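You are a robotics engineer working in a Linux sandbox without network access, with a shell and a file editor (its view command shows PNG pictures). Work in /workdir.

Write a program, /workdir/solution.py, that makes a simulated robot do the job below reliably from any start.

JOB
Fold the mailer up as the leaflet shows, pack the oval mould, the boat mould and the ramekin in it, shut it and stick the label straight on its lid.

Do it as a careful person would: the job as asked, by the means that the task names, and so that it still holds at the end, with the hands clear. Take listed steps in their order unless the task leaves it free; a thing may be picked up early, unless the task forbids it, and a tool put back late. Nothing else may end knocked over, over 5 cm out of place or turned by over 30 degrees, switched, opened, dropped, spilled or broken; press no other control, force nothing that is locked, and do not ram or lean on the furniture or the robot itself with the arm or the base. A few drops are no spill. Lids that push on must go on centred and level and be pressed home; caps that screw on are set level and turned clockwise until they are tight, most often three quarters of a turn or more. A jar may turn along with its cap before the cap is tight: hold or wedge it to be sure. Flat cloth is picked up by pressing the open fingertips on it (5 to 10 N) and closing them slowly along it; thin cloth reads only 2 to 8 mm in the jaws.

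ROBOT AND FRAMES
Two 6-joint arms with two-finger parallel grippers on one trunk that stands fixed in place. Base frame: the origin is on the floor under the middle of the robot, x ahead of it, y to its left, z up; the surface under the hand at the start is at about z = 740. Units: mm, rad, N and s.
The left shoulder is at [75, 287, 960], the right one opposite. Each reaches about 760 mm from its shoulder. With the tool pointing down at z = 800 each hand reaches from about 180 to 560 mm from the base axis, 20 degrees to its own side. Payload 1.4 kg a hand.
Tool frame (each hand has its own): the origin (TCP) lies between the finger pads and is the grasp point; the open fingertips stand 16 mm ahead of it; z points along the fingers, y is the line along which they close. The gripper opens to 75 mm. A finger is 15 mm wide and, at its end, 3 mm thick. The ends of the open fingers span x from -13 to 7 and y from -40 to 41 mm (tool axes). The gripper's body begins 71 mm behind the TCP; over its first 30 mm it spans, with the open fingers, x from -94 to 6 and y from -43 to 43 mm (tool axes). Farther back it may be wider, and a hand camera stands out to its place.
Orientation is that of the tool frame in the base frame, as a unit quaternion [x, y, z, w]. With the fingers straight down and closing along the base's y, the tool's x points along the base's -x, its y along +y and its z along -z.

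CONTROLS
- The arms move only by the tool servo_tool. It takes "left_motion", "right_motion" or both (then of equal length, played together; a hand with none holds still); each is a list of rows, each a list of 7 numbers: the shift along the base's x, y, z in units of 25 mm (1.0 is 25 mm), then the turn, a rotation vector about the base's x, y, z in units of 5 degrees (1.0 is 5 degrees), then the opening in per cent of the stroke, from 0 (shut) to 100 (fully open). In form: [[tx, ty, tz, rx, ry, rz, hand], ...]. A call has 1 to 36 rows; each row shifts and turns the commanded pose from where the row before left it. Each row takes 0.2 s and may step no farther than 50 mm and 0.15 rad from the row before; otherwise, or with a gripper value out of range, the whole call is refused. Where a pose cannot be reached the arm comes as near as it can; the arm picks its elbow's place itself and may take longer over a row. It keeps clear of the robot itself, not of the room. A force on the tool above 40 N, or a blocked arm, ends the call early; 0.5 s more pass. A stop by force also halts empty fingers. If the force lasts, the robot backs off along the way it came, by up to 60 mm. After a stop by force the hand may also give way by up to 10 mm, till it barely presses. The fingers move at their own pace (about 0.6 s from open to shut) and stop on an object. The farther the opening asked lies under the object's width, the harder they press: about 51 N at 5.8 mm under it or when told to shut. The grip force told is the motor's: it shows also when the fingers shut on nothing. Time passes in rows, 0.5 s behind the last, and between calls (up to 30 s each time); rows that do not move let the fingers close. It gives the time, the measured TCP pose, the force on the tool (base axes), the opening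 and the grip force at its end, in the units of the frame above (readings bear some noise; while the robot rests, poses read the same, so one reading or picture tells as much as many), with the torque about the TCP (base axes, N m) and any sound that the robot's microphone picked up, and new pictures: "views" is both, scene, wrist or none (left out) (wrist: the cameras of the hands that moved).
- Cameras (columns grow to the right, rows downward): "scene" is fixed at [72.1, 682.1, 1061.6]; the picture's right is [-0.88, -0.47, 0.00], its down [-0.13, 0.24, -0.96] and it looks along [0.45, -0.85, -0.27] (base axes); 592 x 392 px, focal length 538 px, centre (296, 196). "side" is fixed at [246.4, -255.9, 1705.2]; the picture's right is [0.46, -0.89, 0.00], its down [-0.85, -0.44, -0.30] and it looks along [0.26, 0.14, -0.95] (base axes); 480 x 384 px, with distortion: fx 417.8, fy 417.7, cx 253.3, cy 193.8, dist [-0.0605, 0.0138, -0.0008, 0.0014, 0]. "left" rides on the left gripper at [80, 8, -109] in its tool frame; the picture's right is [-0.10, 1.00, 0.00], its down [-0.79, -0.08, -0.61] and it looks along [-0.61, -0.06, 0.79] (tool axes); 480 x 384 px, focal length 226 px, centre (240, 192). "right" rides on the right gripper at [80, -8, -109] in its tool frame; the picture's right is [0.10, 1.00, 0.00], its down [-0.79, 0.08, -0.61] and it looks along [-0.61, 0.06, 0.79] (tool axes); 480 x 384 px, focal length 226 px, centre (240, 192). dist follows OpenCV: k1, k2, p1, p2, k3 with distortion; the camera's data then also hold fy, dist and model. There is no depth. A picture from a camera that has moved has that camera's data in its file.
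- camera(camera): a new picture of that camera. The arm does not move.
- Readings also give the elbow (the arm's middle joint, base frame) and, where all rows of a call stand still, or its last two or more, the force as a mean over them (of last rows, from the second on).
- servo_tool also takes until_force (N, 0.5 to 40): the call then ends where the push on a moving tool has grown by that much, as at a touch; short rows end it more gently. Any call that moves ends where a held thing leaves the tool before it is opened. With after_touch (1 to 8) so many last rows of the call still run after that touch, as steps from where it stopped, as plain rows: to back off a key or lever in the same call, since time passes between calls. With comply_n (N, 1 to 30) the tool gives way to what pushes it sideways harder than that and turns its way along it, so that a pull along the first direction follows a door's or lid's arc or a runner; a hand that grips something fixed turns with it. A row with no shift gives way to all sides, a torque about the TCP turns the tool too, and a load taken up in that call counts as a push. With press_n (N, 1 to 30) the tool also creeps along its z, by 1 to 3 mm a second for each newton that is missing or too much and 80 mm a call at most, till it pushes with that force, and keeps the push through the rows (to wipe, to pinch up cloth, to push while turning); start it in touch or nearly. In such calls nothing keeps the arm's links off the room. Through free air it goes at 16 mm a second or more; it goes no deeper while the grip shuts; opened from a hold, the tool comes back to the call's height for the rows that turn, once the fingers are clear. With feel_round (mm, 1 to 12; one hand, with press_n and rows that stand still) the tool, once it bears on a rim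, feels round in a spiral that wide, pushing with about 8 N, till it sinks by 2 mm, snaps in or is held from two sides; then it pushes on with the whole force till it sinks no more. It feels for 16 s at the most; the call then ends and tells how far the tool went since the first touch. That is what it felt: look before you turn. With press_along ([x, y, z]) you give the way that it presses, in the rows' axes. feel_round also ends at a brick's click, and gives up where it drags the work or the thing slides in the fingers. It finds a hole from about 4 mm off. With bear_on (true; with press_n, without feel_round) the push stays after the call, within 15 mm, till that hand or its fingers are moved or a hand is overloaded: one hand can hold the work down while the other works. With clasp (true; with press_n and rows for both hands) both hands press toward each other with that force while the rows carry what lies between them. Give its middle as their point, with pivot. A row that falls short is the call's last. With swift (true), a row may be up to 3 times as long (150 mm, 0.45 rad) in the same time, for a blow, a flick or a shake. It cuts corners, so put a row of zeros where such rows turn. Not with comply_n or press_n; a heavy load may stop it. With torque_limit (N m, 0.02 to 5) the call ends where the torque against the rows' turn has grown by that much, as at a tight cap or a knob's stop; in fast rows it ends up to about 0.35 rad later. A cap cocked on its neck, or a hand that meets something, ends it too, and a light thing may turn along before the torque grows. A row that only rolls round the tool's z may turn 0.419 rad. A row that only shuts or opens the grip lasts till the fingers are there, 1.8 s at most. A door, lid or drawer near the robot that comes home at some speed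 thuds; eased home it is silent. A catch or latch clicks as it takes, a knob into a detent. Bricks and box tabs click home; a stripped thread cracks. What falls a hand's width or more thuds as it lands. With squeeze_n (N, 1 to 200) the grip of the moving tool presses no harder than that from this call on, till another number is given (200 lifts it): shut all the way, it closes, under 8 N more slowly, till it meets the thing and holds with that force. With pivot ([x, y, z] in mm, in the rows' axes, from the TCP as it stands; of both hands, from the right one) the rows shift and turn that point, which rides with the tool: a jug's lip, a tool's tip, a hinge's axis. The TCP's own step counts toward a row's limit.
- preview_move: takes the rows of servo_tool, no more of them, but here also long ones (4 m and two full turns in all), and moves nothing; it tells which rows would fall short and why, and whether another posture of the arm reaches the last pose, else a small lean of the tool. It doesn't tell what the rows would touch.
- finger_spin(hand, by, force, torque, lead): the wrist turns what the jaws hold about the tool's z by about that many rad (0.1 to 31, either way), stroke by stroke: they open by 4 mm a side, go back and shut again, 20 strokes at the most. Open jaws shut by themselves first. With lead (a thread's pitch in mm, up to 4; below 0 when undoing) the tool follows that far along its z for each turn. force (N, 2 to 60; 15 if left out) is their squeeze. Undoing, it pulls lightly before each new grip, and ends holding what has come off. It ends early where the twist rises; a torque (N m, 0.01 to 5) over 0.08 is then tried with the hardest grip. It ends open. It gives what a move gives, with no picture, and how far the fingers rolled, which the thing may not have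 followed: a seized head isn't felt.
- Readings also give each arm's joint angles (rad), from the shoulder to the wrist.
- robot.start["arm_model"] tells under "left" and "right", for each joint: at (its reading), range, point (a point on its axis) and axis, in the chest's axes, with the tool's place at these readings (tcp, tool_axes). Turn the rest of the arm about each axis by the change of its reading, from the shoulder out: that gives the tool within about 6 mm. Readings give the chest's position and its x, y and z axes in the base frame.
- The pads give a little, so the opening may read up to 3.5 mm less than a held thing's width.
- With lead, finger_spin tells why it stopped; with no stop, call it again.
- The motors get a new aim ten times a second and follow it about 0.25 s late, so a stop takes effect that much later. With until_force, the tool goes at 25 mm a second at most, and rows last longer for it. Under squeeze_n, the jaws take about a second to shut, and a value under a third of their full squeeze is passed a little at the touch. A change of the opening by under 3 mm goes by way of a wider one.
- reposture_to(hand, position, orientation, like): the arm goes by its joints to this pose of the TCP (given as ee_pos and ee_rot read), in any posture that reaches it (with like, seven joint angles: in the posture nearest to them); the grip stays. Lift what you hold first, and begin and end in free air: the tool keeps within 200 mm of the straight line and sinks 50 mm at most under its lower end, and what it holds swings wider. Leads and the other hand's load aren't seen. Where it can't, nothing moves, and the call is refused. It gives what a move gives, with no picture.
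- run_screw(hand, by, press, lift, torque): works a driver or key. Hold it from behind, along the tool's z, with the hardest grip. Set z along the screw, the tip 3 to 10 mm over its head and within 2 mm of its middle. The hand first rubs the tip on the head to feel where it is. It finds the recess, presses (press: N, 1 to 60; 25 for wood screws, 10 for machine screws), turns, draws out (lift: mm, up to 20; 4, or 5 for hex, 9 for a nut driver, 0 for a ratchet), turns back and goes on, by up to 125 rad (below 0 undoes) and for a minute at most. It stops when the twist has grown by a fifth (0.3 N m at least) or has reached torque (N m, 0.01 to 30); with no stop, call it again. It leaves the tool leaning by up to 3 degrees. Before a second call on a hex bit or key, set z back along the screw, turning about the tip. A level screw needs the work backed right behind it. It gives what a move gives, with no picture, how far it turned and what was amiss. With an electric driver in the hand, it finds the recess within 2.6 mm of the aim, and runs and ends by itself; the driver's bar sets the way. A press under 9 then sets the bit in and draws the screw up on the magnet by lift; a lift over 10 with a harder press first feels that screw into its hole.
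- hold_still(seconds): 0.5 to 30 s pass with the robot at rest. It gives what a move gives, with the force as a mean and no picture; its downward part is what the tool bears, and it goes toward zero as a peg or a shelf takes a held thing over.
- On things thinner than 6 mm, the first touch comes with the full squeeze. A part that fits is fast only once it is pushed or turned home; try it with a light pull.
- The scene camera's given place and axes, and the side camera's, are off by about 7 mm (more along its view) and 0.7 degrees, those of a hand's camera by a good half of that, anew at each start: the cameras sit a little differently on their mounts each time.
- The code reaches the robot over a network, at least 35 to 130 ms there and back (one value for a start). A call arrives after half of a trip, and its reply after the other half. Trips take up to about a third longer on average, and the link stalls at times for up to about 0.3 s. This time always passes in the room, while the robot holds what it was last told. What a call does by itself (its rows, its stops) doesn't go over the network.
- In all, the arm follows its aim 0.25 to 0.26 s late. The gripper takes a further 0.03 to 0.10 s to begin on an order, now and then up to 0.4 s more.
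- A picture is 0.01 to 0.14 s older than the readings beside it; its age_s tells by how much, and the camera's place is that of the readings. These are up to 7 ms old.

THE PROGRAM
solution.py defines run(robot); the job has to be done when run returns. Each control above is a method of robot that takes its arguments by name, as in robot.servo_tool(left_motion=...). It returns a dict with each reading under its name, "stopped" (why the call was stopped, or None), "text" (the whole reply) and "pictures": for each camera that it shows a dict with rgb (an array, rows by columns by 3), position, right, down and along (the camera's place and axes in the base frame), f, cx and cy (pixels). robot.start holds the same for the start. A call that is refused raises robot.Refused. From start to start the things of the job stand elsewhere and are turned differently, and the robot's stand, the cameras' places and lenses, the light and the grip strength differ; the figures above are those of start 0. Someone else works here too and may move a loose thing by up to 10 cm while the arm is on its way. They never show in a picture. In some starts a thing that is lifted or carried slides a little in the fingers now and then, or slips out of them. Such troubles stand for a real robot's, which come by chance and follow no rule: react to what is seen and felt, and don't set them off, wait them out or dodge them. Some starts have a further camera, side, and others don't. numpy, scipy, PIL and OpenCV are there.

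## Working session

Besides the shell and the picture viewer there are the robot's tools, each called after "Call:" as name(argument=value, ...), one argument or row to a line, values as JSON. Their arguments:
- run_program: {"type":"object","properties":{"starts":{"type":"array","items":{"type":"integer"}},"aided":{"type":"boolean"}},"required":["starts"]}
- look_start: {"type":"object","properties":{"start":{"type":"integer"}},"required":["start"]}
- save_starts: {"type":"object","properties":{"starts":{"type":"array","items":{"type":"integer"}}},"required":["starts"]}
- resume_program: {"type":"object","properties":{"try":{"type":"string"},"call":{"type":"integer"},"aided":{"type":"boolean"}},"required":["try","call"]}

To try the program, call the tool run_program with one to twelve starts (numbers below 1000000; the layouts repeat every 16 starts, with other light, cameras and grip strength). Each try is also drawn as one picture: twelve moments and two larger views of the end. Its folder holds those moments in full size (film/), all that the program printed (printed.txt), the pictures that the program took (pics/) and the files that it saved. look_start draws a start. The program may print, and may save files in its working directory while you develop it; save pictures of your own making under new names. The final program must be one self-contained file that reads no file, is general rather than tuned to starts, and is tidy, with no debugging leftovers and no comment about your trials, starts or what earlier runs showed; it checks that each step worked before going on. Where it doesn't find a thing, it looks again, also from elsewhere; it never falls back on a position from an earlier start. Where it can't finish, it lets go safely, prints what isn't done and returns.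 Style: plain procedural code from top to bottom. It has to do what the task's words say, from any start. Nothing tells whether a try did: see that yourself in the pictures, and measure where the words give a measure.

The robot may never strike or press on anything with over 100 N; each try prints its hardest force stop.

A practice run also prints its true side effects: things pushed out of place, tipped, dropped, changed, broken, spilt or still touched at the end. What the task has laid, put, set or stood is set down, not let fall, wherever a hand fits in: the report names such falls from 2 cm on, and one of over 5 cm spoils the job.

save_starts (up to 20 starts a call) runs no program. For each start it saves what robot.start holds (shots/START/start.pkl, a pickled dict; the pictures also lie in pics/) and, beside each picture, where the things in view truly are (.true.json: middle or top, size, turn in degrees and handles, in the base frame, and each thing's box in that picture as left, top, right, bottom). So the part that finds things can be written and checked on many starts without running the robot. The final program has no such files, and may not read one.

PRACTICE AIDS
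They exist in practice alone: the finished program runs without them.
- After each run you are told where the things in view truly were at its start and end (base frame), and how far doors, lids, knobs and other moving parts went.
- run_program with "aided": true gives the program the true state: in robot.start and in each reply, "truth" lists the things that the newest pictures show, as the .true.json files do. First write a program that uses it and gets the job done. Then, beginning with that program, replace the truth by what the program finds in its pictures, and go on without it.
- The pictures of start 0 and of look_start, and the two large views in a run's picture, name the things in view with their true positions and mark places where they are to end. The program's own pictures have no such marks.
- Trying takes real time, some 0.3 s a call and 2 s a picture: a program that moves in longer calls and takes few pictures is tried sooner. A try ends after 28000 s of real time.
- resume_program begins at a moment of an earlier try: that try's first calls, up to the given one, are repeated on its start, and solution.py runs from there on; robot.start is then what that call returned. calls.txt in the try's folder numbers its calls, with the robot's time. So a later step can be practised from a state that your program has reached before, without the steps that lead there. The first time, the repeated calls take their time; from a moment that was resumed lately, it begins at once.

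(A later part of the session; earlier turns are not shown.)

```bash
cd /workdir && ls && cat mk.sh && cat x5.py && cat solution.py && cat pack.py
```

```text
__pycache__
begin.py
build.py
cal.py
chain.py
core.py
d1.txt
d2.txt
dev.py
devlog.py
dry.py
e1.py
e2.py
e3.py
edit.py
fallback1.py
fallback2.py
final.py
find.py
job.py
kin.py
label.py
lid.py
mk.sh
mkstub.sh
mont.py
near.sh
o.sh
old
ops.py
pack.py
pics
pre.py
rd.sh
replay.py
room.py
runs
seen.py
shots
solution.py
start0
steps.py
sum.sh
t1.py
t10.py
t11.py
t12.py
t13.py
t14.py
t15.py
t16.py
t17.py
t18.py
t19.py
t2.py
t20.py
t21.py
t22.py
t23.py
t24.py
t25.py
t26.py
t27.py
t28.py
t29.py
t3.py
t30.py
t31.py
t32.py
t4.py
t40.py
t41.py
t42.py
t43.py
t44.py
t45.py
t46.py
t47.py
t48.py
t49.py
t5.py
t50.py
t51.py
t52.py
t6.py
t7.py
t8.py
t9.py
texts.py
vis.py
viz.py
x1.py
x2.py
x3.py
x4.py
x5.py
#!/bin/bash
# usage: mk.sh module func [run mark]   -> writes stub; prints call number for resume
RES=None
if [ -n "$3" ]; then RES="'/workdir/runs/$3/mark_$4.pkl'"; python3 -c "import pickle;print('resume call',pickle.load(open($RES,'rb'))[0])"; fi
cat > /workdir/solution.py <<EE
import sys,os
os.environ['OPENBLAS_NUM_THREADS']='1'
sys.path.insert(0,'/workdir')
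import dev,$1
def run(robot): dev.launch(robot,$1.$2,$RES)
EE
from job import *
def run(robot):
    gather(robot,L); run_keys(robot,L,OUT)
import sys,os
os.environ['OPENBLAS_NUM_THREADS']='1'
sys.path.insert(0,'/workdir')
import dev,x5
def run(robot): dev.launch(robot,x5.run,'/workdir/runs/110_start88/mark_ramekin.pkl')
from lid import *
SEATS={'oval':(R,0,42.5,[(36,1,0)]),'boat':(L,0,-52,[(36,1,0)]),'ramekin':(L,19.5,-12,[(15,-1,0),(25,-1,0)])}
SLANTS=[(back,side,along) for back in(5,22,36,-12) for side in(1,-1) for along in(0,45,-45,90)]
def thing(n): return [a for a in dev.R[0].known.values() if n in a['name']][0]
def snap(robot,tag,name,cams):
    if not dev.R[0].known: return
    a=thing(name); b=true_box()
    print(name,tag,at(inv(b),a['centre']),'yaw',round((a['yaw']+180-heading(b))%180-90),'tilt',a['tilt'],a['foot_top_z'],S['r'][cams[0]+'_width'])
def grasp(h,name,back,side,along):
    """the tool's pose in the frame of a mould whose wall it pinches, so many degrees along the rim from the middle of a side"""
    a,b,height=MOULDS[name]; c,s=cs(along); k=side*SIDE[h]; slope,inset=(5,1.5) if a==b else (15,3)
    return shifted(turned(-k*np.degrees(np.arctan2(b*s,a*c)))@lean(h,back,side*slope,0,[0,0,height/2+0.5]),[(a-inset)*s,k*(b-inset)*c,0])
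PINCH=28
def ease(h,T):
    """how much room the arm has for a grasp, less a little for a wrist that is turned far and for each time that it has missed"""
    room=margin(h,[raised(T,z) for z in(0,25,55,90)],PINCH); missed=sum(np.linalg.norm(at(T,[0,0,-100])-p)<20 for p in S.get('missed',[]))
    return room if room<0 else min(room,14)-abs(reach(h,T)[5])**3-6*missed
def holds(h,name,B,slants):
    """the ways to take a mould, best first: their ease, the mould's frame and the grasp"""
    ways=[(B@turned(a),grasp(h,name,*slant),slant[2]) for slant in slants if name=='oval' or not slant[2] for a in range(0,360,45 if name=='ramekin' else 180)]
    return sorted(((ease(h,B@G)-abs(along)/20,B,G) for B,G,along in ways),key=lambda c:-c[0])
def swept(P,poses): return np.min([blank_gap((P[...,:2]-B[:2,3])@B[:2,:2]) for B in poses],0)
def parking(h,name,ways,poses,need):
    """a way to hold the mould, and a bare place off the blank's way where it can be put down and taken up again"""
    packer=SEATS[name][0]; x,y=np.moveaxis((GRID-S['table'][:2,3])@S['table'][:2,:2],-1,0)
    room=np.min([x-25,805-y,swept(GRID,poses),S['bare']+8,box_gap((GRID-S['label'][:2,3])@S['label'][:2,:2],[33,0],[72,60])-25]+[np.linalg.norm(GRID-B[:2,3],axis=-1)-MOULDS[n][0]-8 for n,B in S['moulds'].items() if n!=name],0); places=[]
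    P=GRID[::4,::4][room[::4,::4]>15]; cost=np.linalg.norm(P-S['moulds'][name][:2,3],axis=1)+np.maximum(np.linalg.norm(P-[60,300*SIDE[packer]],axis=1)-450,0)
    for a in range(-90,91,30 if need>5 else 15):
        least=on_grid(room,P[:,None]+at(turned(a),mould_points(name)[:72:6])[:,:2]).min(1)
        places+=[(c-8*min(g,22),*p,a) for c,g,p in zip(cost,least,P) if g>3]
    tried=[(0,0,0)]
    for _,*p in sorted(places):
        if np.abs(np.subtract(tried,p)).max(1).min()<min(13+need+len(tried)/5,15+2*need): continue
        tried.append(p); B=planar(*p)
        if len(tried)>500: break
        if max(ease(packer,B@grasp(packer,name,*slant)) for slant in SEATS[name][3])<need: continue
        for way in ways:
            if ease(h,B@way[2])>need: return *way[1:],B
def best(ways): return [w for w in ways[:6] if w[0]>min(ways[0][0]-2,8)]
def lookouts(h,p,dist):
    """two poses from which a hand sees a point well and has room"""
    az=np.degrees(np.arctan2(p[1]-300*SIDE[h],p[0]-60)); poses=[gaze(h,az+da,tilt,0,p,dist) for tilt in(5,20,-8,35) for da in(0,-30,30)]
    return sorted(poses,key=lambda T:-min(margin(h,[T],75),25))[:2]
def spy(robot,h,name):
    """look for a mould from above where it was last seen, then from farther off"""
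    last=S['moulds'][name][:3,3]; S['wanted']=None
    for dist,most in((260,130),(340,300)):
        for T in lookouts(h,last,dist):
            travel(robot,h,T,75); share,B=find_mould(look(robot,h),name,last,most); print('spy',share)
            if share>0.5: S['moulds'][name]=B; S['wanted']=name; return B
    raise RuntimeError('the '+name+' is not to be seen')
def pick(robot,h,name,B,G):
    """take hold of a mould; tells whether it is in the fingers"""
    travel(robot,h,raised(B@G,90),PINCH)
    for d in(35,0):
        seen,share=fit_mould(tinted(look(robot,h)),name,B,(14,9,5,3,2)); print('pick',d,round(share,2),(inv(B)@seen)[:2,3],round(heading(inv(B)@seen)))
        if share<0.4 or np.linalg.norm((seen-B)[:3,3])>(20 if d else 9): go(robot,h,raised(B@G,90)); return False
        B=S['moulds'][name]=shifted(B,(seen-B)[:3,3]) if name=='ramekin' or reach(h,seen@G) is None else seen
        go(robot,h,raised(B@G,max(d,9)),step=12,tol=2)
    for tol in(1.6,1.8,2.1,2.5):
        go(robot,h,raised(B@G,9),B@G,step=3,still=3); print('near',miss(h))
        if np.linalg.norm(miss(h))<tol: break
    snap(robot,'at',name,[h]); a,b=MOULDS[name][:2]
    jaw(robot,h,0); S[h]['taken']=B@G; S[h]['load']=[[*at(inv(G),[x,y,10]),12] for x in(12-a,a-12) for y in(12-b,b-12)]
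    go(robot,h,raised(B@G,35),step=10); snap(robot,'up',name,[h])
    if holding(robot,h,name): return True
    S.setdefault('missed',[]).append(at(B@G,[0,0,-100])); return False
def holding(robot,h,name):
    """tells whether the mould is still held; if not, the hand opens and rises"""
    if 1<S['r'][h+'_width']<8: return True
    S['moulds'][name]=planar(*tip(h)[:2],0); release(robot,h,PINCH); return False
def release(robot,h,w):
    jaw(robot,h,w); S[h]['load']=[]; go(robot,h,raised(S[h]['aim'],20),raised(S[h]['aim'],70),step=12)
def park(robot,h,name,poses):
    """put a mould aside, where the blank will not come and where it is easily taken up"""
    ways=holds(h,name,S['moulds'][name],SLANTS); fair=[w for w in ways[:20] if w[0]>2]
    found=parking(h,name,best(ways),poses,7) or parking(h,name,fair,poses,7) or parking(h,name,fair,poses,2)
    if not found: raise RuntimeError('there is no place to put the '+name+' aside')
    B,G,place=found; print('park',place[:2,3],heading(place))
    if not pick(robot,h,name,B,G): return
    travel(robot,h,raised(place@G,35))
    if not holding(robot,h,name): return
    go(robot,h,raised(place@G,8),step=10,tol=2); go(robot,h,place@G,step=4,learn=False)
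    release(robot,h,PINCH); S['moulds'][name]=place; snap(robot,'parked',name,[h])
def seat_pose(h,name):
    _,x,y,_=SEATS[name]; s=SIDE[h]; B=S['box']@shifted(np.eye(4),[x,y,THICK])
    if name=='ramekin': return B@turned(-90*s)
    Rm=rotv([np.radians(10)*s,0,0]); foot=np.array([0,-s*(MOULDS[name][1]-5),0])
    return B@pose(Rm,foot-Rm@foot)
def stow(robot,h,name,G):
    """carry the held mould over the side wall and set it on the box's floor"""
    s=SIDE[h]; over=lambda z,y=0:shifted(seat_pose(h,name)@G,bv([0,y,z])); beside=s*150-SEATS[name][2]
    travel(robot,h,over(72,beside)); observe(robot,OTHER[h],slack=9)
    if not holding(robot,h,name): return False
    go(robot,h,over(72,s*12),step=20); snap(robot,'over',name,[h,'scene']); tin=name!='ramekin'
    go(robot,h,over(32,s*3*tin),step=10,tol=1.5); go(robot,h,over(6),step=6,tol=1); go(robot,h,over(0),step=3,learn=False); snap(robot,'down',name,[h,'scene'])
    jaw(robot,h,16 if tin else 11); S[h]['load']=[]; aside=-s*17*tin
    go(robot,h,over(0,aside),over(6,aside/2),over(20,aside/2),over(80),step=5,learn=False); snap(robot,'off',name,[h,'side'])
    go(robot,h,over(80,s*12),over(80,beside+s*60),step=25); return True
def packed(name):
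    """how much of a mould's seat in the box looks grey in the latest view of the box"""
    v=tinted(S['view']); C=inv(S['box'])@v['C']; rim=mould_points(name)[:72]
    P=np.concatenate([rim*[k,k,1] for k in(0.3,0.6,0.9)])+[*SEATS[name][1:3],THICK]; u=proj(C,P); k=np.clip(np.int32(u),0,[479,383])
    shown=(np.abs(on_plane(C,u,61)[:,:2])<[48,78]).all(1)&(v['mask'][k[:,1],k[:,0]]==0)
    return v['grey'][k[shown,1],k[shown,0]].sum()/max(shown.sum(),20)
def gather(robot,h):
    """draw the two tins back from the front wall and in from the side walls, to leave room for the lid's flap and wings"""
    for out,start,end in((14,49,21),(28,-60,-46)):
        spot=lambda x,y,z:key((22,out,90),[x,y*SIDE[h],z]); middle=(start+2*end)/3
        run_keys(robot,h,spot(5,start,95),spot(5,start,35),step=15,tol=2); run_keys(robot,h,spot(5,start,35),spot(5,start,12),step=8,tol=2)
        run_keys(robot,h,spot(5,start,12),spot(41,start,12),step=6,tol=2); P('backed',at_box(h)); snap(robot,'back','oval' if start>0 else 'boat',[h])
        run_keys(robot,h,spot(41,start,12),spot(8,start,12),spot(8,end,12),step=6,tol=2); P('gathered',at_box(h))
        run_keys(robot,h,spot(8,end,12),spot(8,middle,20),spot(8,middle,95),step=12)
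    for name in SEATS: snap(robot,'end',name,[h])
def pack_one(robot,name):
    h=SEATS[name][0]
    for again in range(8):
        score,B,G=holds(h,name,spy(robot,h,name),SEATS[name][3])[0]; print('seen',B[:2,3],'ease',score)
        if score<(2 if again else 3): park(robot,h,name,[S['box']])
        elif pick(robot,h,name,B,G) and stow(robot,h,name,G):
            locate(robot,h); print('packed',packed(name))
            if packed(name)>0.15: del S['moulds'][name]; mark(name); return
    raise RuntimeError('the '+name+' cannot be packed')
def pack_moulds(robot):
    S['work']=shifted(S['work'],[22,10,0]); carry(robot,L,S['work']); ungrip(robot,L); S['standing']=True; run_keys(robot,L,OUT); locate(robot,R)
    for name in SEATS:
        if name=='boat': locate(robot,L)
        pack_one(robot,name)
    gather(robot,L); run_keys(robot,L,OUT)
```

Call:
resume_program(
  try="110_start88",
  call=494,
  aided=true,
)

```text
start 88: the program ran to its end; ended at 908 s after 22 calls; force stops 0; side effects: none; picture: runs/112_start88/film.png
truly, at the start (base frame, mm): mailer middle [275.0, -117.0, 741.0], turned -90.0 degrees; oval mould middle [281.0, -426.0, 749.0], turned -66.0 degrees; mailer inside top [279.0, -117.0, 743.0], turned -90.0 degrees; boat mould middle [511.0, 170.0, 748.0], turned 128.0 degrees; ramekin middle [419.0, 116.0, 751.0], turned -2.0 degrees; label middle [448.0, -364.0, 815.0], turned -71.0 degrees; mailer left outer wall middle [275.0, 1.0, 741.0], turned to -0.0 degrees (shut 90.0, open 0.0); mailer left wall top middle [275.0, 33.0, 741.0], turned to -0.0 degrees (shut 90.0, open 0.0); mailer left inner wall middle [275.0, 65.0, 741.0], turned to -0.0 degrees (shut 90.0, open 0.0); mailer left front ear middle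 [196.0, -10.0, 741.0], turned to -0.0 degrees (shut 90.0, open 0.0); mailer left back ear middle [354.0, -9.0, 741.0], turned to 0.0 degrees (shut 90.0, open 0.0); mailer front wall middle [195.0, -117.0, 741.0], turned to -0.0 degrees (shut 90.0, open 0.0); mailer back wall middle [356.0, -116.0, 741.0], turned to -0.0 degrees (shut 90.0, open 0.0); mailer left lid wing middle [435.0, -18.0, 741.0], turned to 0.0 degrees (shut 90.0, open 0.0); mailer right outer wall middle [276.0, -234.0, 741.0], turned to -0.0 degrees (shut 90.0, open 0.0); mailer right back ear middle [355.0, -224.0, 741.0], turned to 0.0 degrees (shut 90.0, open 0.0)
truly, at the end (base frame, mm): mailer middle [397.0, -29.0, 741.0], turned -88.0 degrees; oval mould middle [401.0, 20.0, 752.0], turned -71.0 degrees; mailer inside top [401.0, -29.0, 743.0], turned -88.0 degrees; boat mould middle [394.0, -72.0, 751.0], turned 94.0 degrees; ramekin middle [412.0, -31.0, 754.0], turned -129.0 degrees; label middle [448.0, -364.0, 815.0], turned -71.0 degrees; mailer right lid wing middle [455.0, -126.0, 850.0], turned to 0.1 degrees (shut 90.0, open 0.0); mailer right wall top middle [399.0, -114.0, 799.0], turned to 94.1 degrees (shut 90.0, open 0.0); mailer left lid wing middle [449.0, 71.0, 850.0], turned to -1.3 degrees (shut 90.0, open 0.0); mailer left wall top middle [394.0, 56.0, 800.0], turned to 89.8 degrees (shut 90.0, open 0.0); mailer right outer wall middle [399.0, -118.0, 771.0], turned to 89.5 degrees (shut 90.0, open 0.0); mailer right front ear middle [369.0, -115.0, 770.0], turned to 89.4 degrees (shut 90.0, open 0.0); mailer right inner wall middle [399.0, -111.0, 771.0], turned to 85.1 degrees (shut 90.0, open 0.0); mailer right back ear middle [428.0, -113.0, 769.0], turned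 to 89.4 degrees (shut 90.0, open 0.0); mailer left outer wall middle [394.0, 59.0, 771.0], turned to 89.5 degrees (shut 90.0, open 0.0); mailer left front ear middle [363.0, 55.0, 770.0], turned to 89.4 degrees (shut 90.0, open 0.0)
truly, parts that move: mailer left outer wall turns from 90 (shut) to 0 (open) degrees: -0 at the start, -0.2 to 90.3 on the way, 89.5 at the end; mailer left wall top turns from 90 (shut) to 0 (open) degrees: -0 at the start, -0 to 98.7 on the way, 89.8 at the end; mailer left inner wall turns from 90 (shut) to 0 (open) degrees: -0 at the start, -0 to 109 on the way, 89.5 at the end; mailer left front ear turns from 90 (shut) to 0 (open) degrees: -0 at the start, -72.8 to 164.4 on the way, 89.4 at the end; mailer left back ear turns from 90 (shut) to 0 (open) degrees: 0 at the start, -77.5 to 172 on the way, 89.4 at the end; mailer front wall turns from 90 (shut) to 0 (open) degrees: -0 at the start, -0 to 159.8 on the way, 86.4 at the end; mailer back wall turns from 90 (shut) to 0 (open) degrees: -0 at the start, -0 to 162.4 on the way, 90.6 at the end; mailer left lid wing turns from 90 (shut) to 0 (open) degrees: 0 at the start, -2 to 0.8 on the way, -1.3 at the end
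```

```bash
cd /workdir && cat core.py ops.py && cat steps.py
```

```text
import numpy as np
from kin import *
HANDS=('left','right')
OTHER={'left':'right','right':'left'}
KP=np.array([80,80,80,10,10,10.])
BAND=np.radians([[-0.55,-1.7,-1.5,-1.0,-0.75,-0.85],[0.55,1.6,0.9,1.1,0.65,0.8]])
PLAY=np.radians([0.11,0.1,0.05,0.05,0.07,0.03])
FLEX=np.radians([0,0.13,0.1,0.6,0.7,0.2])
LAG=np.array([0,0,0,0.8,0.8,0.8])
TIP=np.array([1,0,16.])
TABLE=740.
S={}
def mark(name): pass
def sag(h,q):
    T,P,A=fk(h,q)
    c=np.array([(P[1]+P[2])/2,(P[2]+P[3])/2,(P[3]+P[4])/2,P[5],T[:3,3]+T[:3,:3]@[-35,0,-90]]); m=np.array([1.2,0.9,0.45,0.35,0.7])*9.81e-3
    tau=[0]+[A[j]@np.cross(m[j-1:]@(c[j-1:]-P[j]),[0,0,-1]) for j in range(1,6)]
    return FLEX*(tau-np.array([0,7,6,0.3,0,0]))
def begin(r):
    for h in HANDS:
        q=six(r,h)
        S[h]=dict(q=q,Tc=readpose(r,h),band=BAND.copy(),way=np.zeros(6),off=np.zeros(6),grip=r[h+'_width'],F=np.zeros(3),unsure=False)
        S[h]['aim']=true_pose(h)
    S['r']=r
def joints(h):
    s=S[h]; return s['q']+s['off']+sag(h,s['q'])
def true_pose(h): return fk(h,joints(h))[0]
def at(T,p): return np.asarray(p,float)@T[:3,:3].T+T[:3,3]
def tip(h,pt=TIP): return at(true_pose(h),pt)
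def tool(az,tilt,roll,p,pt=TIP):
    R=rotv([0,0,np.radians(az)])@rotv([0,np.radians(180-tilt),0])@rotv([0,0,np.radians(roll)])
    return pose(R,np.array(p,float)-R@pt)
def shifted(T,d): return pose(T[:3,:3],T[:3,3]+d)
def raised(T,z): return shifted(T,[0,0,z])
def turned(a): return pose(rotv([0,0,np.radians(a)]),[0,0,0])
def line(T0,T1,step=25,rstep=0.1,pt=TIP):
    a,b=at(T0,pt),at(T1,pt); rv=logr(T1[:3,:3]@T0[:3,:3].T)
    n=int(max(1,np.ceil(np.linalg.norm(b-a)/step),np.ceil(np.linalg.norm(rv)/rstep)))
    out=[]
    for t in np.arange(1,n+1)/n:
        R=rotv(rv*t)@T0[:3,:3]; out.append(pose(R,a+(b-a)*t-R@pt))
    return out
def commands(h,track):
    s=S[h]; q=(s['qd'] if np.any(s['F'][:3]) and 'qd' in s else s['q']).copy(); way=s['way'].copy(); seed=joints(h); out=[]; driven=np.zeros(6,bool); first=q; worst=0
    for T,g,F in track:
        seed,err=ik(h,T,seed)
        worst=max(worst,err)
        qd=seed-s['off']; qd=qd-sag(h,qd); d=qd-q; go=np.abs(d)>np.radians([0.06,0.06,0.08,0.12,0.15,0.3])
        way=np.where(go,np.sign(d),way); q=np.where(go,qd,q); driven|=go
        load=np.zeros(6)
        if np.any(F[:3]):
            Tt,P,A=fk(h,seed); load=(np.cross(A,at(Tt,F[3:6] if len(F)>3 else TIP)-P)@F[:3]+(A@F[6:] if len(F)>6 else 0))/1000/KP
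        lead=np.where(way>0,s['band'][1],np.where(way<0,s['band'][0],0))
        out.append((q+lead+load,g,way,q))
    if worst>3: print('UNREACH',h,round(worst),T[:3,3].round())
    if worst>40: raise RuntimeError('out of reach')
    qs=np.array([first]+[o[3] for o in out]); haste=np.r_[LAG*(qs[2:]-qs[:-2])/2,np.zeros((1,6))]
    over=np.max([np.maximum(o[0]-HI,LO-o[0]) for o in out],0) #dev
    if over.max()>0.02: print('CLIP',h,np.degrees(np.maximum(over,0)).round()) #dev
    return [(np.clip(o[0]+d,LO,HI),*o[1:]) for o,d in zip(out,haste)],driven
def take(r):
    S['r']=r; S.setdefault('heard',[]).extend(w for w in('click','thud') if w in r['text'])
    for h in HANDS: S[h]['q']=six(r,h)-PLAY*S[h]['way']
    if 'leant' in r['text']: print('LEANT',r['text'][max(r['text'].index('leant')-30,0):][:90].replace('\n',' ')) #dev
def rows_for(plan,n):
    """rows of servo_tool that lead through the planned joint commands, and the plan's index for each row"""
    last={h:S[h]['Tc'] for h in plan}; rows={h:[] for h in plan}; index=[]
    for k in range(n):
        Ts={h:fk(h,plan[h][k][0])[0] for h in plan}
        ds={h:np.r_[Ts[h][:3,3]-last[h][:3,3],logr(Ts[h][:3,:3]@last[h][:3,:3].T)] for h in plan}
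        m=int(max(max(np.linalg.norm(d[:3])/49,np.linalg.norm(d[3:])/0.148) for d in ds.values()))+1
        for h,d in ds.items():
            rows[h]+=[[*map(float,d[:3]/m/25),*map(float,np.degrees(d[3:])/m/5),float(np.clip(plan[h][k][1]/0.75,0,100))]]*m
        last=Ts; index+=[k]*m
    return rows,index
def advance(T,rows,short=0):
    """the robot's commanded pose after rows, the last of which fell short by so much"""
    for k,row in enumerate(np.array(rows)):
        if k==len(rows)-1: row=row*max(0,1-short/max(25*np.linalg.norm(row[:3]),0.1))
        T=pose(rotv(np.radians(5*row[3:6]))@T[:3,:3],T[:3,3]+25*row[:3])
    return T
def number_after(text,word): return float(text.split(word)[1].split()[0])
def play(robot,tracks,learn=True,again=3):
    """move the hands together along tracks of (pose, opening, load), and go on after harmless stops"""
    n=max(len(t) for t in tracks.values()); tracks={h:t+t[-1:]*(n-len(t)) for h,t in tracks.items()}; plan={}; driven={}
    for h,t in tracks.items(): plan[h],driven[h]=commands(h,[(T,t[k-1][1] if 0<k<n-1 else w,F) for k,(T,w,F) in enumerate(t)])
    rows,index=rows_for(plan,n)
    for a in range(0,len(index),36):
        r=robot.servo_tool(views='none',**{h+'_motion':rows[h][a:a+36] for h in plan})
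        short={h:text for h in plan for name,text in r.items() if name.startswith(h+' hand out of reach')}; why=r['stopped'] or next(iter(short.values()),'')
        end=min(a+(int(number_after(why,'row ')) if 'row ' in why else 36),len(index)); k=index[end-1]
        for h in plan:
            S[h]['Tc']=advance(S[h]['Tc'],rows[h][a:end],number_after(short[h],'short by ') if h in short else 0)
            S[h].update(way=plan[h][k][2],qd=plan[h][k][3],aim=tracks[h][k][0],grip=tracks[h][k][1],F=tracks[h][k][2],unsure=h in short or S[h]['unsure'])
        anew={h:readpose(r,h) if r['stopped'] else advance(readpose(S['r'],h),rows.get(h,[])[a:end]) for h in HANDS}; take(r)
        gap=lambda h,T:np.linalg.norm(T[:3,3]-r[h+'_ee_pos'])
        gave_way=any(gap(h,S[h]['Tc'])>45>gap(h,anew[h])+20 for h in plan if not np.any(S[h]['F'][:3]))
        if r['stopped'] or gave_way:
            print('STOP',why[:90] or 'gave way'); bearing={h:[(S[h]['aim'],S[h]['grip'],S[h]['F'])] for h in HANDS if h not in plan and np.any(S[h]['F'][:3])}
            for h in HANDS:
                S[h].update(Tc=anew[h],unsure=not r['stopped'])
                if h not in bearing: S[h].update(way=np.zeros(6),aim=true_pose(h),F=np.zeros(3))
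            harmless='left the tool' in why and not any(S[h].get('load') for h in plan)
            if again and harmless: return play(robot,{**bearing,**{h:t[k:]+t[-1:] for h,t in tracks.items()}},False,again-1)
            if again and not r['stopped']: return play(robot,{**bearing,**{h:track(h,[t[k][0]],t[k][1])+t[k:] for h,t in tracks.items()}},False,again-1)
            if again and bearing: play(robot,bearing,again=0)
            return r
        if short:
            print('NOTE',*short,why)
            return play(robot,{h:t[k+1+3*(3-again):]+t[-1:] for h,t in tracks.items()},False,again-1) if again else r
    for h in plan:
        s=S[h]
        if learn and not np.any(s['F'][:3]):
            short=np.clip(s['qd']-s['q'],-0.01,0.01)
            for j in np.flatnonzero(driven[h]): s['band'][int(s['way'][j]>0),j]+=0.6*short[j]
            s['band']=np.clip(s['band'],BAND-0.03,BAND+0.03)
    return r
def fresh(robot,h):
    """have the robot take a known commanded pose again; the hand must be in free air"""
    r=robot.hold_still(seconds=0.5); p=np.array(r[h+'_ee_pos'])+[0,0,15]
    take(robot.reposture_to(hand=h,position=list(p),orientation=list(r[h+'_ee_rot']),like=list(r[h+'_joint angles'])))
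    S[h].update(Tc=pose(readpose(r,h)[:3,:3],p),aim=true_pose(h),way=np.zeros(6),unsure=False)
def track(h,poses,grip=None,F=(0,0,0),step=25,rstep=0.1,still=1,start=None):
    g=S[h]['grip'] if grip is None else grip; T0=S[h]['aim'] if start is None else start; out=[]
    for T in poses: out+=line(T0,T,step,rstep); T0=T
    return [(T,g,np.array(F,float)) for T in out+[T0]*still]
def miss(h): return tip(h)-at(S[h]['aim'],TIP)
def settle(robot,hands,tol=1.2):
    for _ in range(4):
        off=[h for h in hands if np.linalg.norm(miss(h))>tol]
        if not off: break
        play(robot,{h:track(h,[],still=3) for h in off})
def go(robot,h,*poses,tol=None,learn=True,**kw):
    play(robot,{h:track(h,poses,**kw)},learn)
    if tol is not None: settle(robot,[h],tol)
    return S['r']
def lean(h,back,out,spin,p,pt=TIP):
    """tool pose with its point pt at p; the wrist leans toward the robot and to the hand's own side, and spin turns the camera from the robot to that side"""
    s=SIDE[h]; k=np.sin(np.radians(spin))**2; turn=lambda *v:rotv(np.radians(v))
    R=turn(0,-back*k,0)@turn(-out*s,0,0)@turn(0,-back*(1-k),0)@turn(0,0,-spin*s)@np.diag([-1.,1,-1])
    return pose(R,np.array(p,float)-R@pt)
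from cal import *
from dev import P,mark
import dev
def bv(F): return S['box'][:3,:3]@np.array(F,float)
def where(h,pt=TIP): return at(inv(S['box']),tip(h,pt)).round(1)
def A(*names):
    t={dev.short(a['name']):a['now'] for a in dev.R[0].known.values() if 'now' in a}
    new={dev.short(a['name']) for a in dev.R[0].last.get('truth') or []}
    return ' '.join(f"{n}{'=' if n in new else '~'}{t.get(n,'?')}" for n in names)
def key(att,p,w=0,F=(0,0,0)): return np.r_[att,p,w,F].astype(float)
def mv(k,x=0,y=0,z=0,w=0): return k+np.r_[0,0,0,x,y,z,w,0,0,0]
def free(k): return np.r_[k[:7],0,0,0]
def load(k,F): return np.r_[k[:7],F]
def kpose(h,k,side=0):
    s=SIDE[h]; pt=np.array([1,side*s*k[6]/2,16.])
    return S['box']@lean(h,*k[:3],k[3:6]*[1,s,1],pt),k[6],np.r_[bv(k[7:]*[1,s,1]),pt]
def path(h,keys,side=0,step=8,fast=30,still=1):
    T,w,F=kpose(h,keys[0],side); F0=F if np.any(S[h]['F'][:3]) else np.zeros(3)
    out=[(t,w,F0) for t in line(S[h]['aim'],T,fast,0.13)[:-1]]+[(T,w,F)]
    for a,b in zip(keys,keys[1:]):
        n=int(max(1,np.ceil(np.linalg.norm((b-a)[3:6])/step),np.ceil(np.abs(b-a)[:3].max()/6),np.ceil(abs(b-a)[6]/12),np.ceil(np.abs(b-a)[7:].max()/6)))
        out+=[kpose(h,a+(b-a)*t,side) for t in np.arange(1,n+1)/n]
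    return out+out[-1:]*still
def run_keys(robot,h,*keys,tol=None,**kw):
    play(robot,{h:path(h,keys,**kw)})
    if tol: settle(robot,[h],tol)
def cs(a): return np.cos(np.radians(a)),np.sin(np.radians(a))
def press(robot,h,att,p,F=18,w=0,z=3):
    run_keys(robot,h,key(att,[*p,z+45],w),key(att,[*p,z+10],w),step=20,tol=2.5)
    run_keys(robot,h,key(att,[*p,z+10],w),key(att,[*p,z],w),key(att,[*p,z],w,(0,0,-F)),step=5,still=2)
def at_box(h,side=0): return where(h,np.array([1,side*SIDE[h]*S['r'][h+'_width']/2,16.]))*[1,SIDE[h],1]
L,R='left','right'
def true_box():
    a=[a for a in dev.R[0].known.values() if a['name']=='mailer'][0]
    return planar(a['centre'][0],a['centre'][1],a['yaw']+90)
def angles():
    m={'front wall':'front','back wall':'back','lid':'lid','tuck flap':'flap'}
    for s,t in(('left','L'),('right','R')):
        m.update({f'{s} outer wall':'outer'+t,f'{s} wall top':'top'+t,f'{s} inner wall':'inner'+t,f'{s} front ear':'fear'+t,f'{s} back ear':'bear'+t,f'{s} lid wing':'wing'+t})
    return {m[a['name'][7:]]:a['now'] for a in dev.R[0].known.values() if 'now' in a and a['name'][7:] in m}
def sync():
    if 'G' not in S: S['G']=S['box']@inv(true_box())
    S['box']=S['G']@true_box(); S['ang']={'lid':4,**S.get('ang',{}),**angles()}
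def yielding(h,p,n):
    _,P_,A_=fk(h,joints(h)); return ((np.cross(A_,p-P_)@n)**2/KP).sum()/1000
def push(robot,h,keys,N,side,most,slack=4,log=None):
    """follow keys whose last three entries give the way of the load, and adapt the push to how far the tip lags"""
    for a,b in zip(keys,keys[1:]):
        for _ in range(3):
            k=lambda k:np.r_[k[:7],k[7:]*N]
            play(robot,{h:path(h,[k(a),k(b)],side,6)[1:]}); a=b
            T,_,F=kpose(h,b,side); p=tip(h,F[3:]); lag=(at(T,F[3:])-p)@F[:3]
            if log: P(log,b[3:6],at_box(h,side),'N',round(N,1),'lag',round(lag,1))
            N=np.clip(N+0.9*lag/yielding(h,p,F[:3]),0.1,most)
            if lag<slack or N==most: break
    return N
def steer(robot,h,keys,side=0,log=None):
    """follow keys, and add to their load what keeps the fingertip on its way in the box's X and Z; tells whether it kept to it and the other hand kept its hold"""
    extra=np.zeros(3)
    for a,b in zip(keys,keys[1:]):
        if np.linalg.norm(miss(OTHER[h]))>25: return False
        for _ in range(3):
            S[h]['F']=np.zeros(3); play(robot,{h:path(h,[load(k,k[7:]+extra) for k in(a,b)],side,6)[1:]}); a=b
            lag=(b[3:6]-at_box(h,side))[::2]
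            if log: log((b[3:6],extra))
            T,P_,A_=fk(h,joints(h)); J=np.cross(A_,at(T,TIP)-P_)@S['box'][:3,:3:2]
            if np.linalg.norm(lag)>18: return False
            if np.linalg.norm(lag)>1.5: extra[::2]+=np.clip(600*np.linalg.solve(J.T/KP@J,lag),-2,2); extra/=max(1,np.linalg.norm(extra)/8)
            if np.linalg.norm(lag)<3.5: break
    return True
def back_off(robot,h,w,far=90):
    """stop pushing, open the fingers and draw them back along their length"""
    T=S[h]['aim']=true_pose(h); go(robot,h,T,grip=w,still=3,learn=False); go(robot,h,shifted(T,-far*T[:3,2]),step=15)
def spot(name,x,y,off,**ang):
    """a point beside a panel, given as on the flat blank, and the panel's inward normal"""
    T=frames(ang)[IDX[name]]; return at(T,[x,y,THICK/2+off]),T[:3,2]
def ramp(t,ts,vs): return np.interp(t,ts,vs)
def trace(robot,h,tr,n=2,names=(),side=0):
    for i in range(0,len(tr),n):
        play(robot,{h:tr[i:i+n]}); T,_,F=tr[i:i+n][-1]
        P(' tr',(at(inv(S['box'])@T,F[3:] if len(F)>3 else TIP)*[1,SIDE[h],1]),at_box(h,side),A(*names))
def jaw(robot,h,w,**opts):
    r=robot.servo_tool(**{h+'_motion':[[0,0,0,0,0,0,float(w/0.75)]]},**opts); S[h]['grip']=w; take(r)
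    return r[h+'_width'],r[h+'_grip_force']
from seen import *
def under(c,r,t,lean,d=16):
    """tip of a pad that leans by lean and carries the edge of a panel of length r, hinged at c and raised by t"""
    if t<90-lean: return np.array([c-r*cs(t)[0],1.5+r*cs(t)[1]])+d*np.array([cs(lean)[1],-cs(lean)[0]])
    return np.array([c-(r-d)*cs(t)[0],1.5+(r-d)*cs(t)[1]])
def frontkey(t,N=0,outward=0):
    x,z=under(-51.5,57,t,18,10); c,s=cs(t)
    return key((18,20,90),[x-1.5*s,24,z-1.5*c],ramp(t,[72,80,120,150],[15,25,25,15]),(N*s-outward*c,0,N*c+outward*s))
def overbend(robot,h,keyat,side,hinge,angle,N,inward):
    """press a wall nearly flat into the box, so that it springs back to upright, the fingertip keeping near its top; tells how far it went"""
    r,stuck=47,0
    for _ in range(24):
        k=keyat(angle+8,N,np.clip(0.4*(47-r),-0.2*N,0.3*N)-inward*N); play(robot,{h:path(h,[k],side,still=2)})
        x,_,z=at_box(h,side)-0.3*k[7:]-[hinge,0,1.5]; before,angle,r=angle,np.degrees(np.arctan2(z,x*np.sign(hinge)))%360+2,np.hypot(x,z)
        P('more',round(angle),'r',round(r),'N',round(N,1),S['r'][h+'_ft_force'])
        if angle<before+3: stuck+=N>=24; N=min(N+3,24)
        if not 30<r<64: return 0
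        if not 90<angle<157 or stuck>2: break
    return angle
def fold_front(robot):
    """fold the front wall, which the left fingers straddle"""
    N=push(robot,L,[frontkey(t,1) for t in(72,72,95,115)],3,side=-1,most=4.5); angle=overbend(robot,L,frontkey,-1,-51.5,112,N,0)
    run_keys(robot,L,*[frontkey(t) for t in(max(angle-8,110),110,90,70)],key((18,20,90),[-80,24,80],25),key((18,25,60),[-60,110,120]),side=-1,step=15); P('off')
    return angle
def lidkey(t):
    c,s=cs(t); dn=7*s+35*max(c,0); r=ramp(t,[30,145],[170,166])
    return key((ramp(t,[30,90],[20,0]),ramp(t,[50,90],[52,45]),ramp(t,[100,145],[0,30])),[51.5+r*c+dn*s,43,1.5+r*s-dn*c])
def backkey(b,N=0,outward=0,r=47):
    c,s=cs(b); d=ramp(r,[50,170],[3,6])
    return key((0,ramp(r,[47,170],[15,45]),ramp(r,[47,170],[45,23])),[51.5+r*c+d*s,ramp(r,[47,170],[35,43]),1.5+r*s-d*c],0,(outward*c-N*s,0,outward*s+N*c))
HOLD=key((0,40,0),[-20,136,3])
def fold_back(robot):
    """swing the lid over from behind, then slide down to the back wall and press that nearly flat"""
    k=lidkey(20); out=np.r_[0,0,0,0,40,14,0,0,0,0]
    run_keys(robot,R,key((8,35,0),[30,150,90]),key((20,42,0),[170,165,130]),k+out*2,k+out,step=25); P('by',at_box(R))
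    run_keys(robot,R,k+out,k,*[lidkey(t) for t in np.linspace(30,135,11)],step=15); P('lid',at_box(R))
    run_keys(robot,R,lidkey(135),backkey(135,1,0,130),backkey(135,2,-0.5,80),step=15)
    steer(robot,R,[backkey(135,2,-0.5,80),backkey(135,2.5,-1,62),backkey(135,3,-1,50)],log=lambda n:P(n,at_box(R)))
    angle=overbend(robot,R,backkey,0,51.5,134,6,0.12)
    run_keys(robot,R,backkey(max(angle-4,140)),*[backkey(135,r=r) for r in(47,80,130)],*[lidkey(t) for t in np.linspace(135,80,6)],step=20); P('back')
    run_keys(robot,R,lidkey(80),lidkey(80)+out*2,key((0,45,0),[100,175,120]),step=25); P('off')
    return angle
GRIP=key((3,35,90),[-53,48,30])
def on_card(h): return 1<S['r'][h+'_width']<4.5
def grip_front(robot,h):
    for _ in range(3):
        run_keys(robot,h,mv(GRIP,-7,30,55,50),mv(GRIP,-7,0,0,50),step=15,tol=2)
        run_keys(robot,h,mv(GRIP,-7,0,0,50),mv(GRIP,0,0,0,12),GRIP,still=3); P('grip',at_box(h),S['r'][h+'_width'])
        if on_card(h): return
        ungrip(robot,h); observe(robot,h)
    raise RuntimeError('the fingers miss the front wall')
def ungrip(robot,h):
    run_keys(robot,h,GRIP,mv(GRIP,-3,0,0,30),mv(GRIP,-3,35,50,30),step=20)
def earkey(sg,e,more=0):
    if sg>0:
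        p,n=spot('bearL',51.5+ramp(e,[-60,-30,45,90],[24,16,16,22]),84.8+ramp(e,[-60,-30],[33,34]),-ramp(e,[-60,0,60],[14,10,6]),back=ramp(e,[-60,0,90,120,155],[86,88,88,86,84]),bearL=e)
        att=(ramp(e,[25,55,80,115,150],[0,20,42,48,53]),ramp(e,[45,122,150],[45,18,10]),0)
    else:
        p,n=spot('fearL',-51.5-24,84.8+36,-ramp(e,[-60,0,60],[14,9,6]),front=90,fearL=e)
        att=(ramp(e,[0,90,135],[20,12,6]),ramp(e,[0,60],[20,30]),90)
    return key(att,p,0,n*ramp(e,[-30,0,90,140],[0,0.8+more,1.2+more,2.6+more/2] if sg>0 else [0,1.3+more,2+more,1.8]))
def sweep_ear(robot,h,sg,more):
    """sweep an ear round flat against its wall; tells whether the fingertip kept to its arc"""
    k=earkey(sg,-62); end=165 if sg>0 else 155
    run_keys(robot,h,*([key((0,45,0),[60,165,90]),mv(k,10,55,50),mv(k,10)] if sg>0 else [key((15,35,60),[-30,165,100]),mv(k,z=55)]),k,step=20,tol=2.5); P('at',at_box(h))
    for a,b,n,most in((-58,90,9,15),(90,end,6,13 if sg>0 else 12)):
        run_keys(robot,h,*[earkey(sg,e,more) for e in np.linspace(a,b,n)],step=12); P('ear',b,earkey(sg,b)[3:6],at_box(h))
        kept=np.hypot(*(at_box(h)-earkey(sg,b)[3:6])[:2])<most and not S['r']['stopped']
        if not kept: break
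    back=[earkey(sg,e) for e in(end,115,85,72)] if kept else [np.r_[earkey(sg,b)[:3],at_box(h),0,0,0,0]]
    run_keys(robot,h,*map(free,back),mv(free(back[-1]),0,15,45),step=15); P('off',W())
    return kept
LID=key((2,40,90),[52,45,135])
def grip_lid(robot,h):
    for _ in range(3):
        run_keys(robot,h,key((5,40,60),[30,190,170],75),mv(LID,5,95,75,75),mv(LID,5,w=75),step=20,tol=3)
        run_keys(robot,h,mv(LID,5,w=75),mv(LID,w=15),LID,LID,load(LID,(0,0,-5)),still=2); P('lid',at_box(h),S['r'][h+'_width'],W())
        if on_card(h): return
        ungrip_lid(robot,h); observe(robot,h)
    raise RuntimeError('the fingers miss the lid')
def ungrip_lid(robot,h):
    run_keys(robot,h,LID,mv(LID,w=30),mv(LID,0,95,75,30),key((5,40,60),[20,190,150],30),step=25)
def anchor(h): S[h]['held']=true_pose(h)
def carry(robot,h,B):
    go(robot,h,B@inv(S['box'])@S[h]['aim'],step=10,rstep=0.04,learn=False); S['box']=B
def rolled(h,a):
    """a track for the hand that holds the front wall, on which the box rolls by a onto this hand's side"""
    c=np.array([0,88.2*SIDE[h],0]); Rm=rotv([-np.radians(a)*SIDE[h],0,0]); B=S['box']; lift=a/4*('outer'+h[0].upper() in S['ang'])
    return track(h,[B@pose(Rm,c-Rm@c+[0,0,lift])@inv(B)@S[h]['held']],step=5,rstep=0.03,still=0)
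def sidekey(a):
    c,s=cs(a); r=104; d=np.interp(a,[15,60],[14,6])
    return key((np.interp(a,[20,70],[15,40]),np.interp(a,[45,90],[40,20]),0),[-8,88.2+r*c+d*s,1.5+r*s-d*c],0,(0,-s*0.8,c*0.8))
def overkey(b):
    c,s=cs(b); r=np.interp(b,[0,90],[46,48]); d=np.interp(b,[0,70],[6,1.5]); y=87-r*s+d*c
    return key((40,np.interp(b,[0,75],[20,0]),0),[-8,y,59.6+r*c+d*s],np.interp(b,[30,80],[0,64]),(0,-c*1.8,-s*1.8))
def tuckkey(b,wide=0):
    c,s=cs(b); r=42; y=81.4-r*c-1.5*s
    return key((40,0,0),[np.interp(b,[0,60],[-8,0]),y,59.6-r*s+1.5*c+ramp(b,[65,90],[0,7])],np.interp(b,[0,20,60,90],[103+wide,100+wide,92,89.9])-y,(0,0,-2*c))
def beside(y,z): return key((20,ramp(y,[196,222],[40,30]),0),[-4,y,z])
def raise_side(robot,h):
    """roll the box so that a finger gets under a side panel, and bend that till it stays off the table"""
    o=OTHER[h]; anchor(o)
    play(robot,{h:path(h,[beside(215,130),beside(232,85)]),o:rolled(o,17)}); P('rolled',W())
    run_keys(robot,h,beside(232,85),beside(226,30),beside(195,30),beside(188,56),sidekey(42),step=12); P('under',at_box(h))
    play(robot,{h:path(h,[sidekey(t) for t in(42,51,60)]),o:rolled(o,0)}); P('60',at_box(h),W())
    run_keys(robot,h,sidekey(60),sidekey(72),*[free(sidekey(t)) for t in(55,35,22)],beside(222,32),beside(228,90),step=15)
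    run_keys(robot,o,GRIP,mv(GRIP,w=10),mv(GRIP,w=10),GRIP,still=3)
    if not on_card(o): ungrip(robot,o); observe(robot,o); grip_front(robot,o)
def roll_side(robot,h):
    run_keys(robot,h,beside(215,130),beside(228,90),beside(222,24),beside(196,24),step=15); P('under',at_box(h))
    run_keys(robot,h,beside(196,24),*[sidekey(t) for t in np.linspace(24,90,8)],step=10); P('side',at_box(h),W())
    run_keys(robot,h,*[overkey(t) for t in np.linspace(0,90,10)],side=-1); P('over',overkey(90)[3:6],at_box(h,-1))
    tuck(robot,h)
    if 'click' not in S['heard']: raise RuntimeError('the '+h+' side wall does not latch')
    run_keys(robot,h,key((30,20,0),[-20,135,110],10),step=20)
def tuck(robot,h):
    S['heard']=[]; log=lambda n:P(n,at_box(h,-1),S['r'][h+'_width'],S['r'][h+'_grip_force'],S['heard'],A(h[0].upper()+'top',h[0].upper()+'inner'))
    for wide in(0,8,12):
        run_keys(robot,h,*[tuckkey(t,wide) for t in np.linspace(0,60,4)],side=-1,step=5); log('down')
        if at_box(h,-1)[2]<45: break
        run_keys(robot,h,free(mv(tuckkey(0,12),z=5)),side=-1,still=3)
    run_keys(robot,h,*[tuckkey(t) for t in np.linspace(60,90,4)],side=-1,step=5)
    log('tuck'); k=key((40,0,0),[0,84.8,25],15); w=9.7; width=S['r'][h+'_width']
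    for i in range(24):
        if 'click' in S['heard']: break
        if i: run_keys(robot,h,k)
        if i or width>10.3: width=jaw(robot,h,w)[0]
        play(robot,{h:path(h,[np.r_[k[:5],21,S[h]['grip'],0,0,-6]],still=1)}); log((round(w,1),width)); jaw(robot,h,15)
        w+=0.25*(width<9.15)-0.25*(width>9.95)
    jaw(robot,h,25); run_keys(robot,h,mv(k,w=10),mv(k,z=59,w=10),step=20); log('off')
    seat(robot,h)
def seat(robot,h):
    a=(25,45,0)
    run_keys(robot,h,key((35,10,0),[0,75,90]),key(a,[3,63,75]),key(a,[3,63,54]),key(a,[3,63,54],0,(0,0,-20)),step=10,still=2); P('seat',at_box(h),S['heard'])
    run_keys(robot,h,key(a,[3,63,54],0,(0,0,-10)),key(a,[3,63,54]),key(a,[0,70,90]),step=20); P('off',S['heard'])
def W(): return A('front','back','lid')
def locate(robot,h,most=35,**folded):
    """look at the box that no hand holds, and fetch it back if it has left its place"""
    short=observe(robot,h,**folded)
    if apart(S['box'],S['work'])>most: grip_front(robot,h); carry(robot,h,S['work']); ungrip(robot,h); observe(robot,h)
    return short
def swap(robot,h):
    """this hand takes the front wall over from the other"""
    o=OTHER[h]; ungrip(robot,o); run_keys(robot,o,OUT); observe(robot,h); grip_front(robot,h)
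    if apart(S['box'],S['work'])>15: carry(robot,h,S['work'])
    observe(robot,o)
def fold_walls(robot):
    observe(robot,R,front=68,back=27); press(robot,R,(8,35,0),[22,50],21); astride=key((18,20,90),[-88,24,38],45)
    for _ in range(3):
        angle=fold_front(robot); observe(robot,L,front=84,fearL=-38,fearR=-38)
        if angle>150: break
        run_keys(robot,L,mv(astride,0,40,80),mv(astride,z=50),astride,side=-1,step=15)
    else: raise RuntimeError('the front wall does not stay up')
    press(robot,L,HOLD[:3],HOLD[3:5],22); run_keys(robot,R,key((8,35,0),[22,50,20]),key((8,35,0),[30,90,70]),step=25); mark('front')
    S['ang'].update(bearL=-38,bearR=-38)
    for most in(5,5,8,12):
        fold_back(robot)
        if observe(robot,R,back=87)<most: mark('back'); return
    raise RuntimeError('the back wall does not stay up')
def fold_ear(robot,h,sg):
    name=('bear' if sg>0 else 'fear')+h[0].upper()
    for more in(0,1.5,2.5,3):
        kept=sweep_ear(robot,h,sg,more)
        if observe(robot,h,**{name:87})<20 and (kept or more==3): mark(name); return
    raise RuntimeError('an ear does not stay in')
def fold_ears(robot):
    grip_front(robot,R); run_keys(robot,L,mv(HOLD,z=15),mv(HOLD,-20,20,80)); S['work'][0,3]=np.clip(S['edge']+45,372,390); carry(robot,R,S['work']); observe(robot,L,front=89,back=90)
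    grip_lid(robot,L); ungrip(robot,R); observe(robot,R); fold_ear(robot,R,1)
    ungrip_lid(robot,L); locate(robot,R,15); grip_lid(robot,R); observe(robot,L); fold_ear(robot,L,1)
    grip_front(robot,L); ungrip_lid(robot,R); observe(robot,R); fold_ear(robot,R,-1)
    swap(robot,R); fold_ear(robot,L,-1)
def fold_side(robot,h):
    t=h[0].upper()
    for _ in range(3):
        raise_side(robot,h)
        if observe(robot,h,**{'outer'+t:33})<15: break
    else: raise RuntimeError('the '+h+' side panel cannot be raised')
    mark('raised'+t); roll_side(robot,h)
    if observe(robot,h,**{name+t:90 for name in('outer','top','inner','fear','bear')})>25: raise RuntimeError('the '+h+' side wall does not stay up')
    mark('side'+t)
def fold_sides(robot):
    fold_side(robot,L); swap(robot,L); fold_side(robot,R)
```

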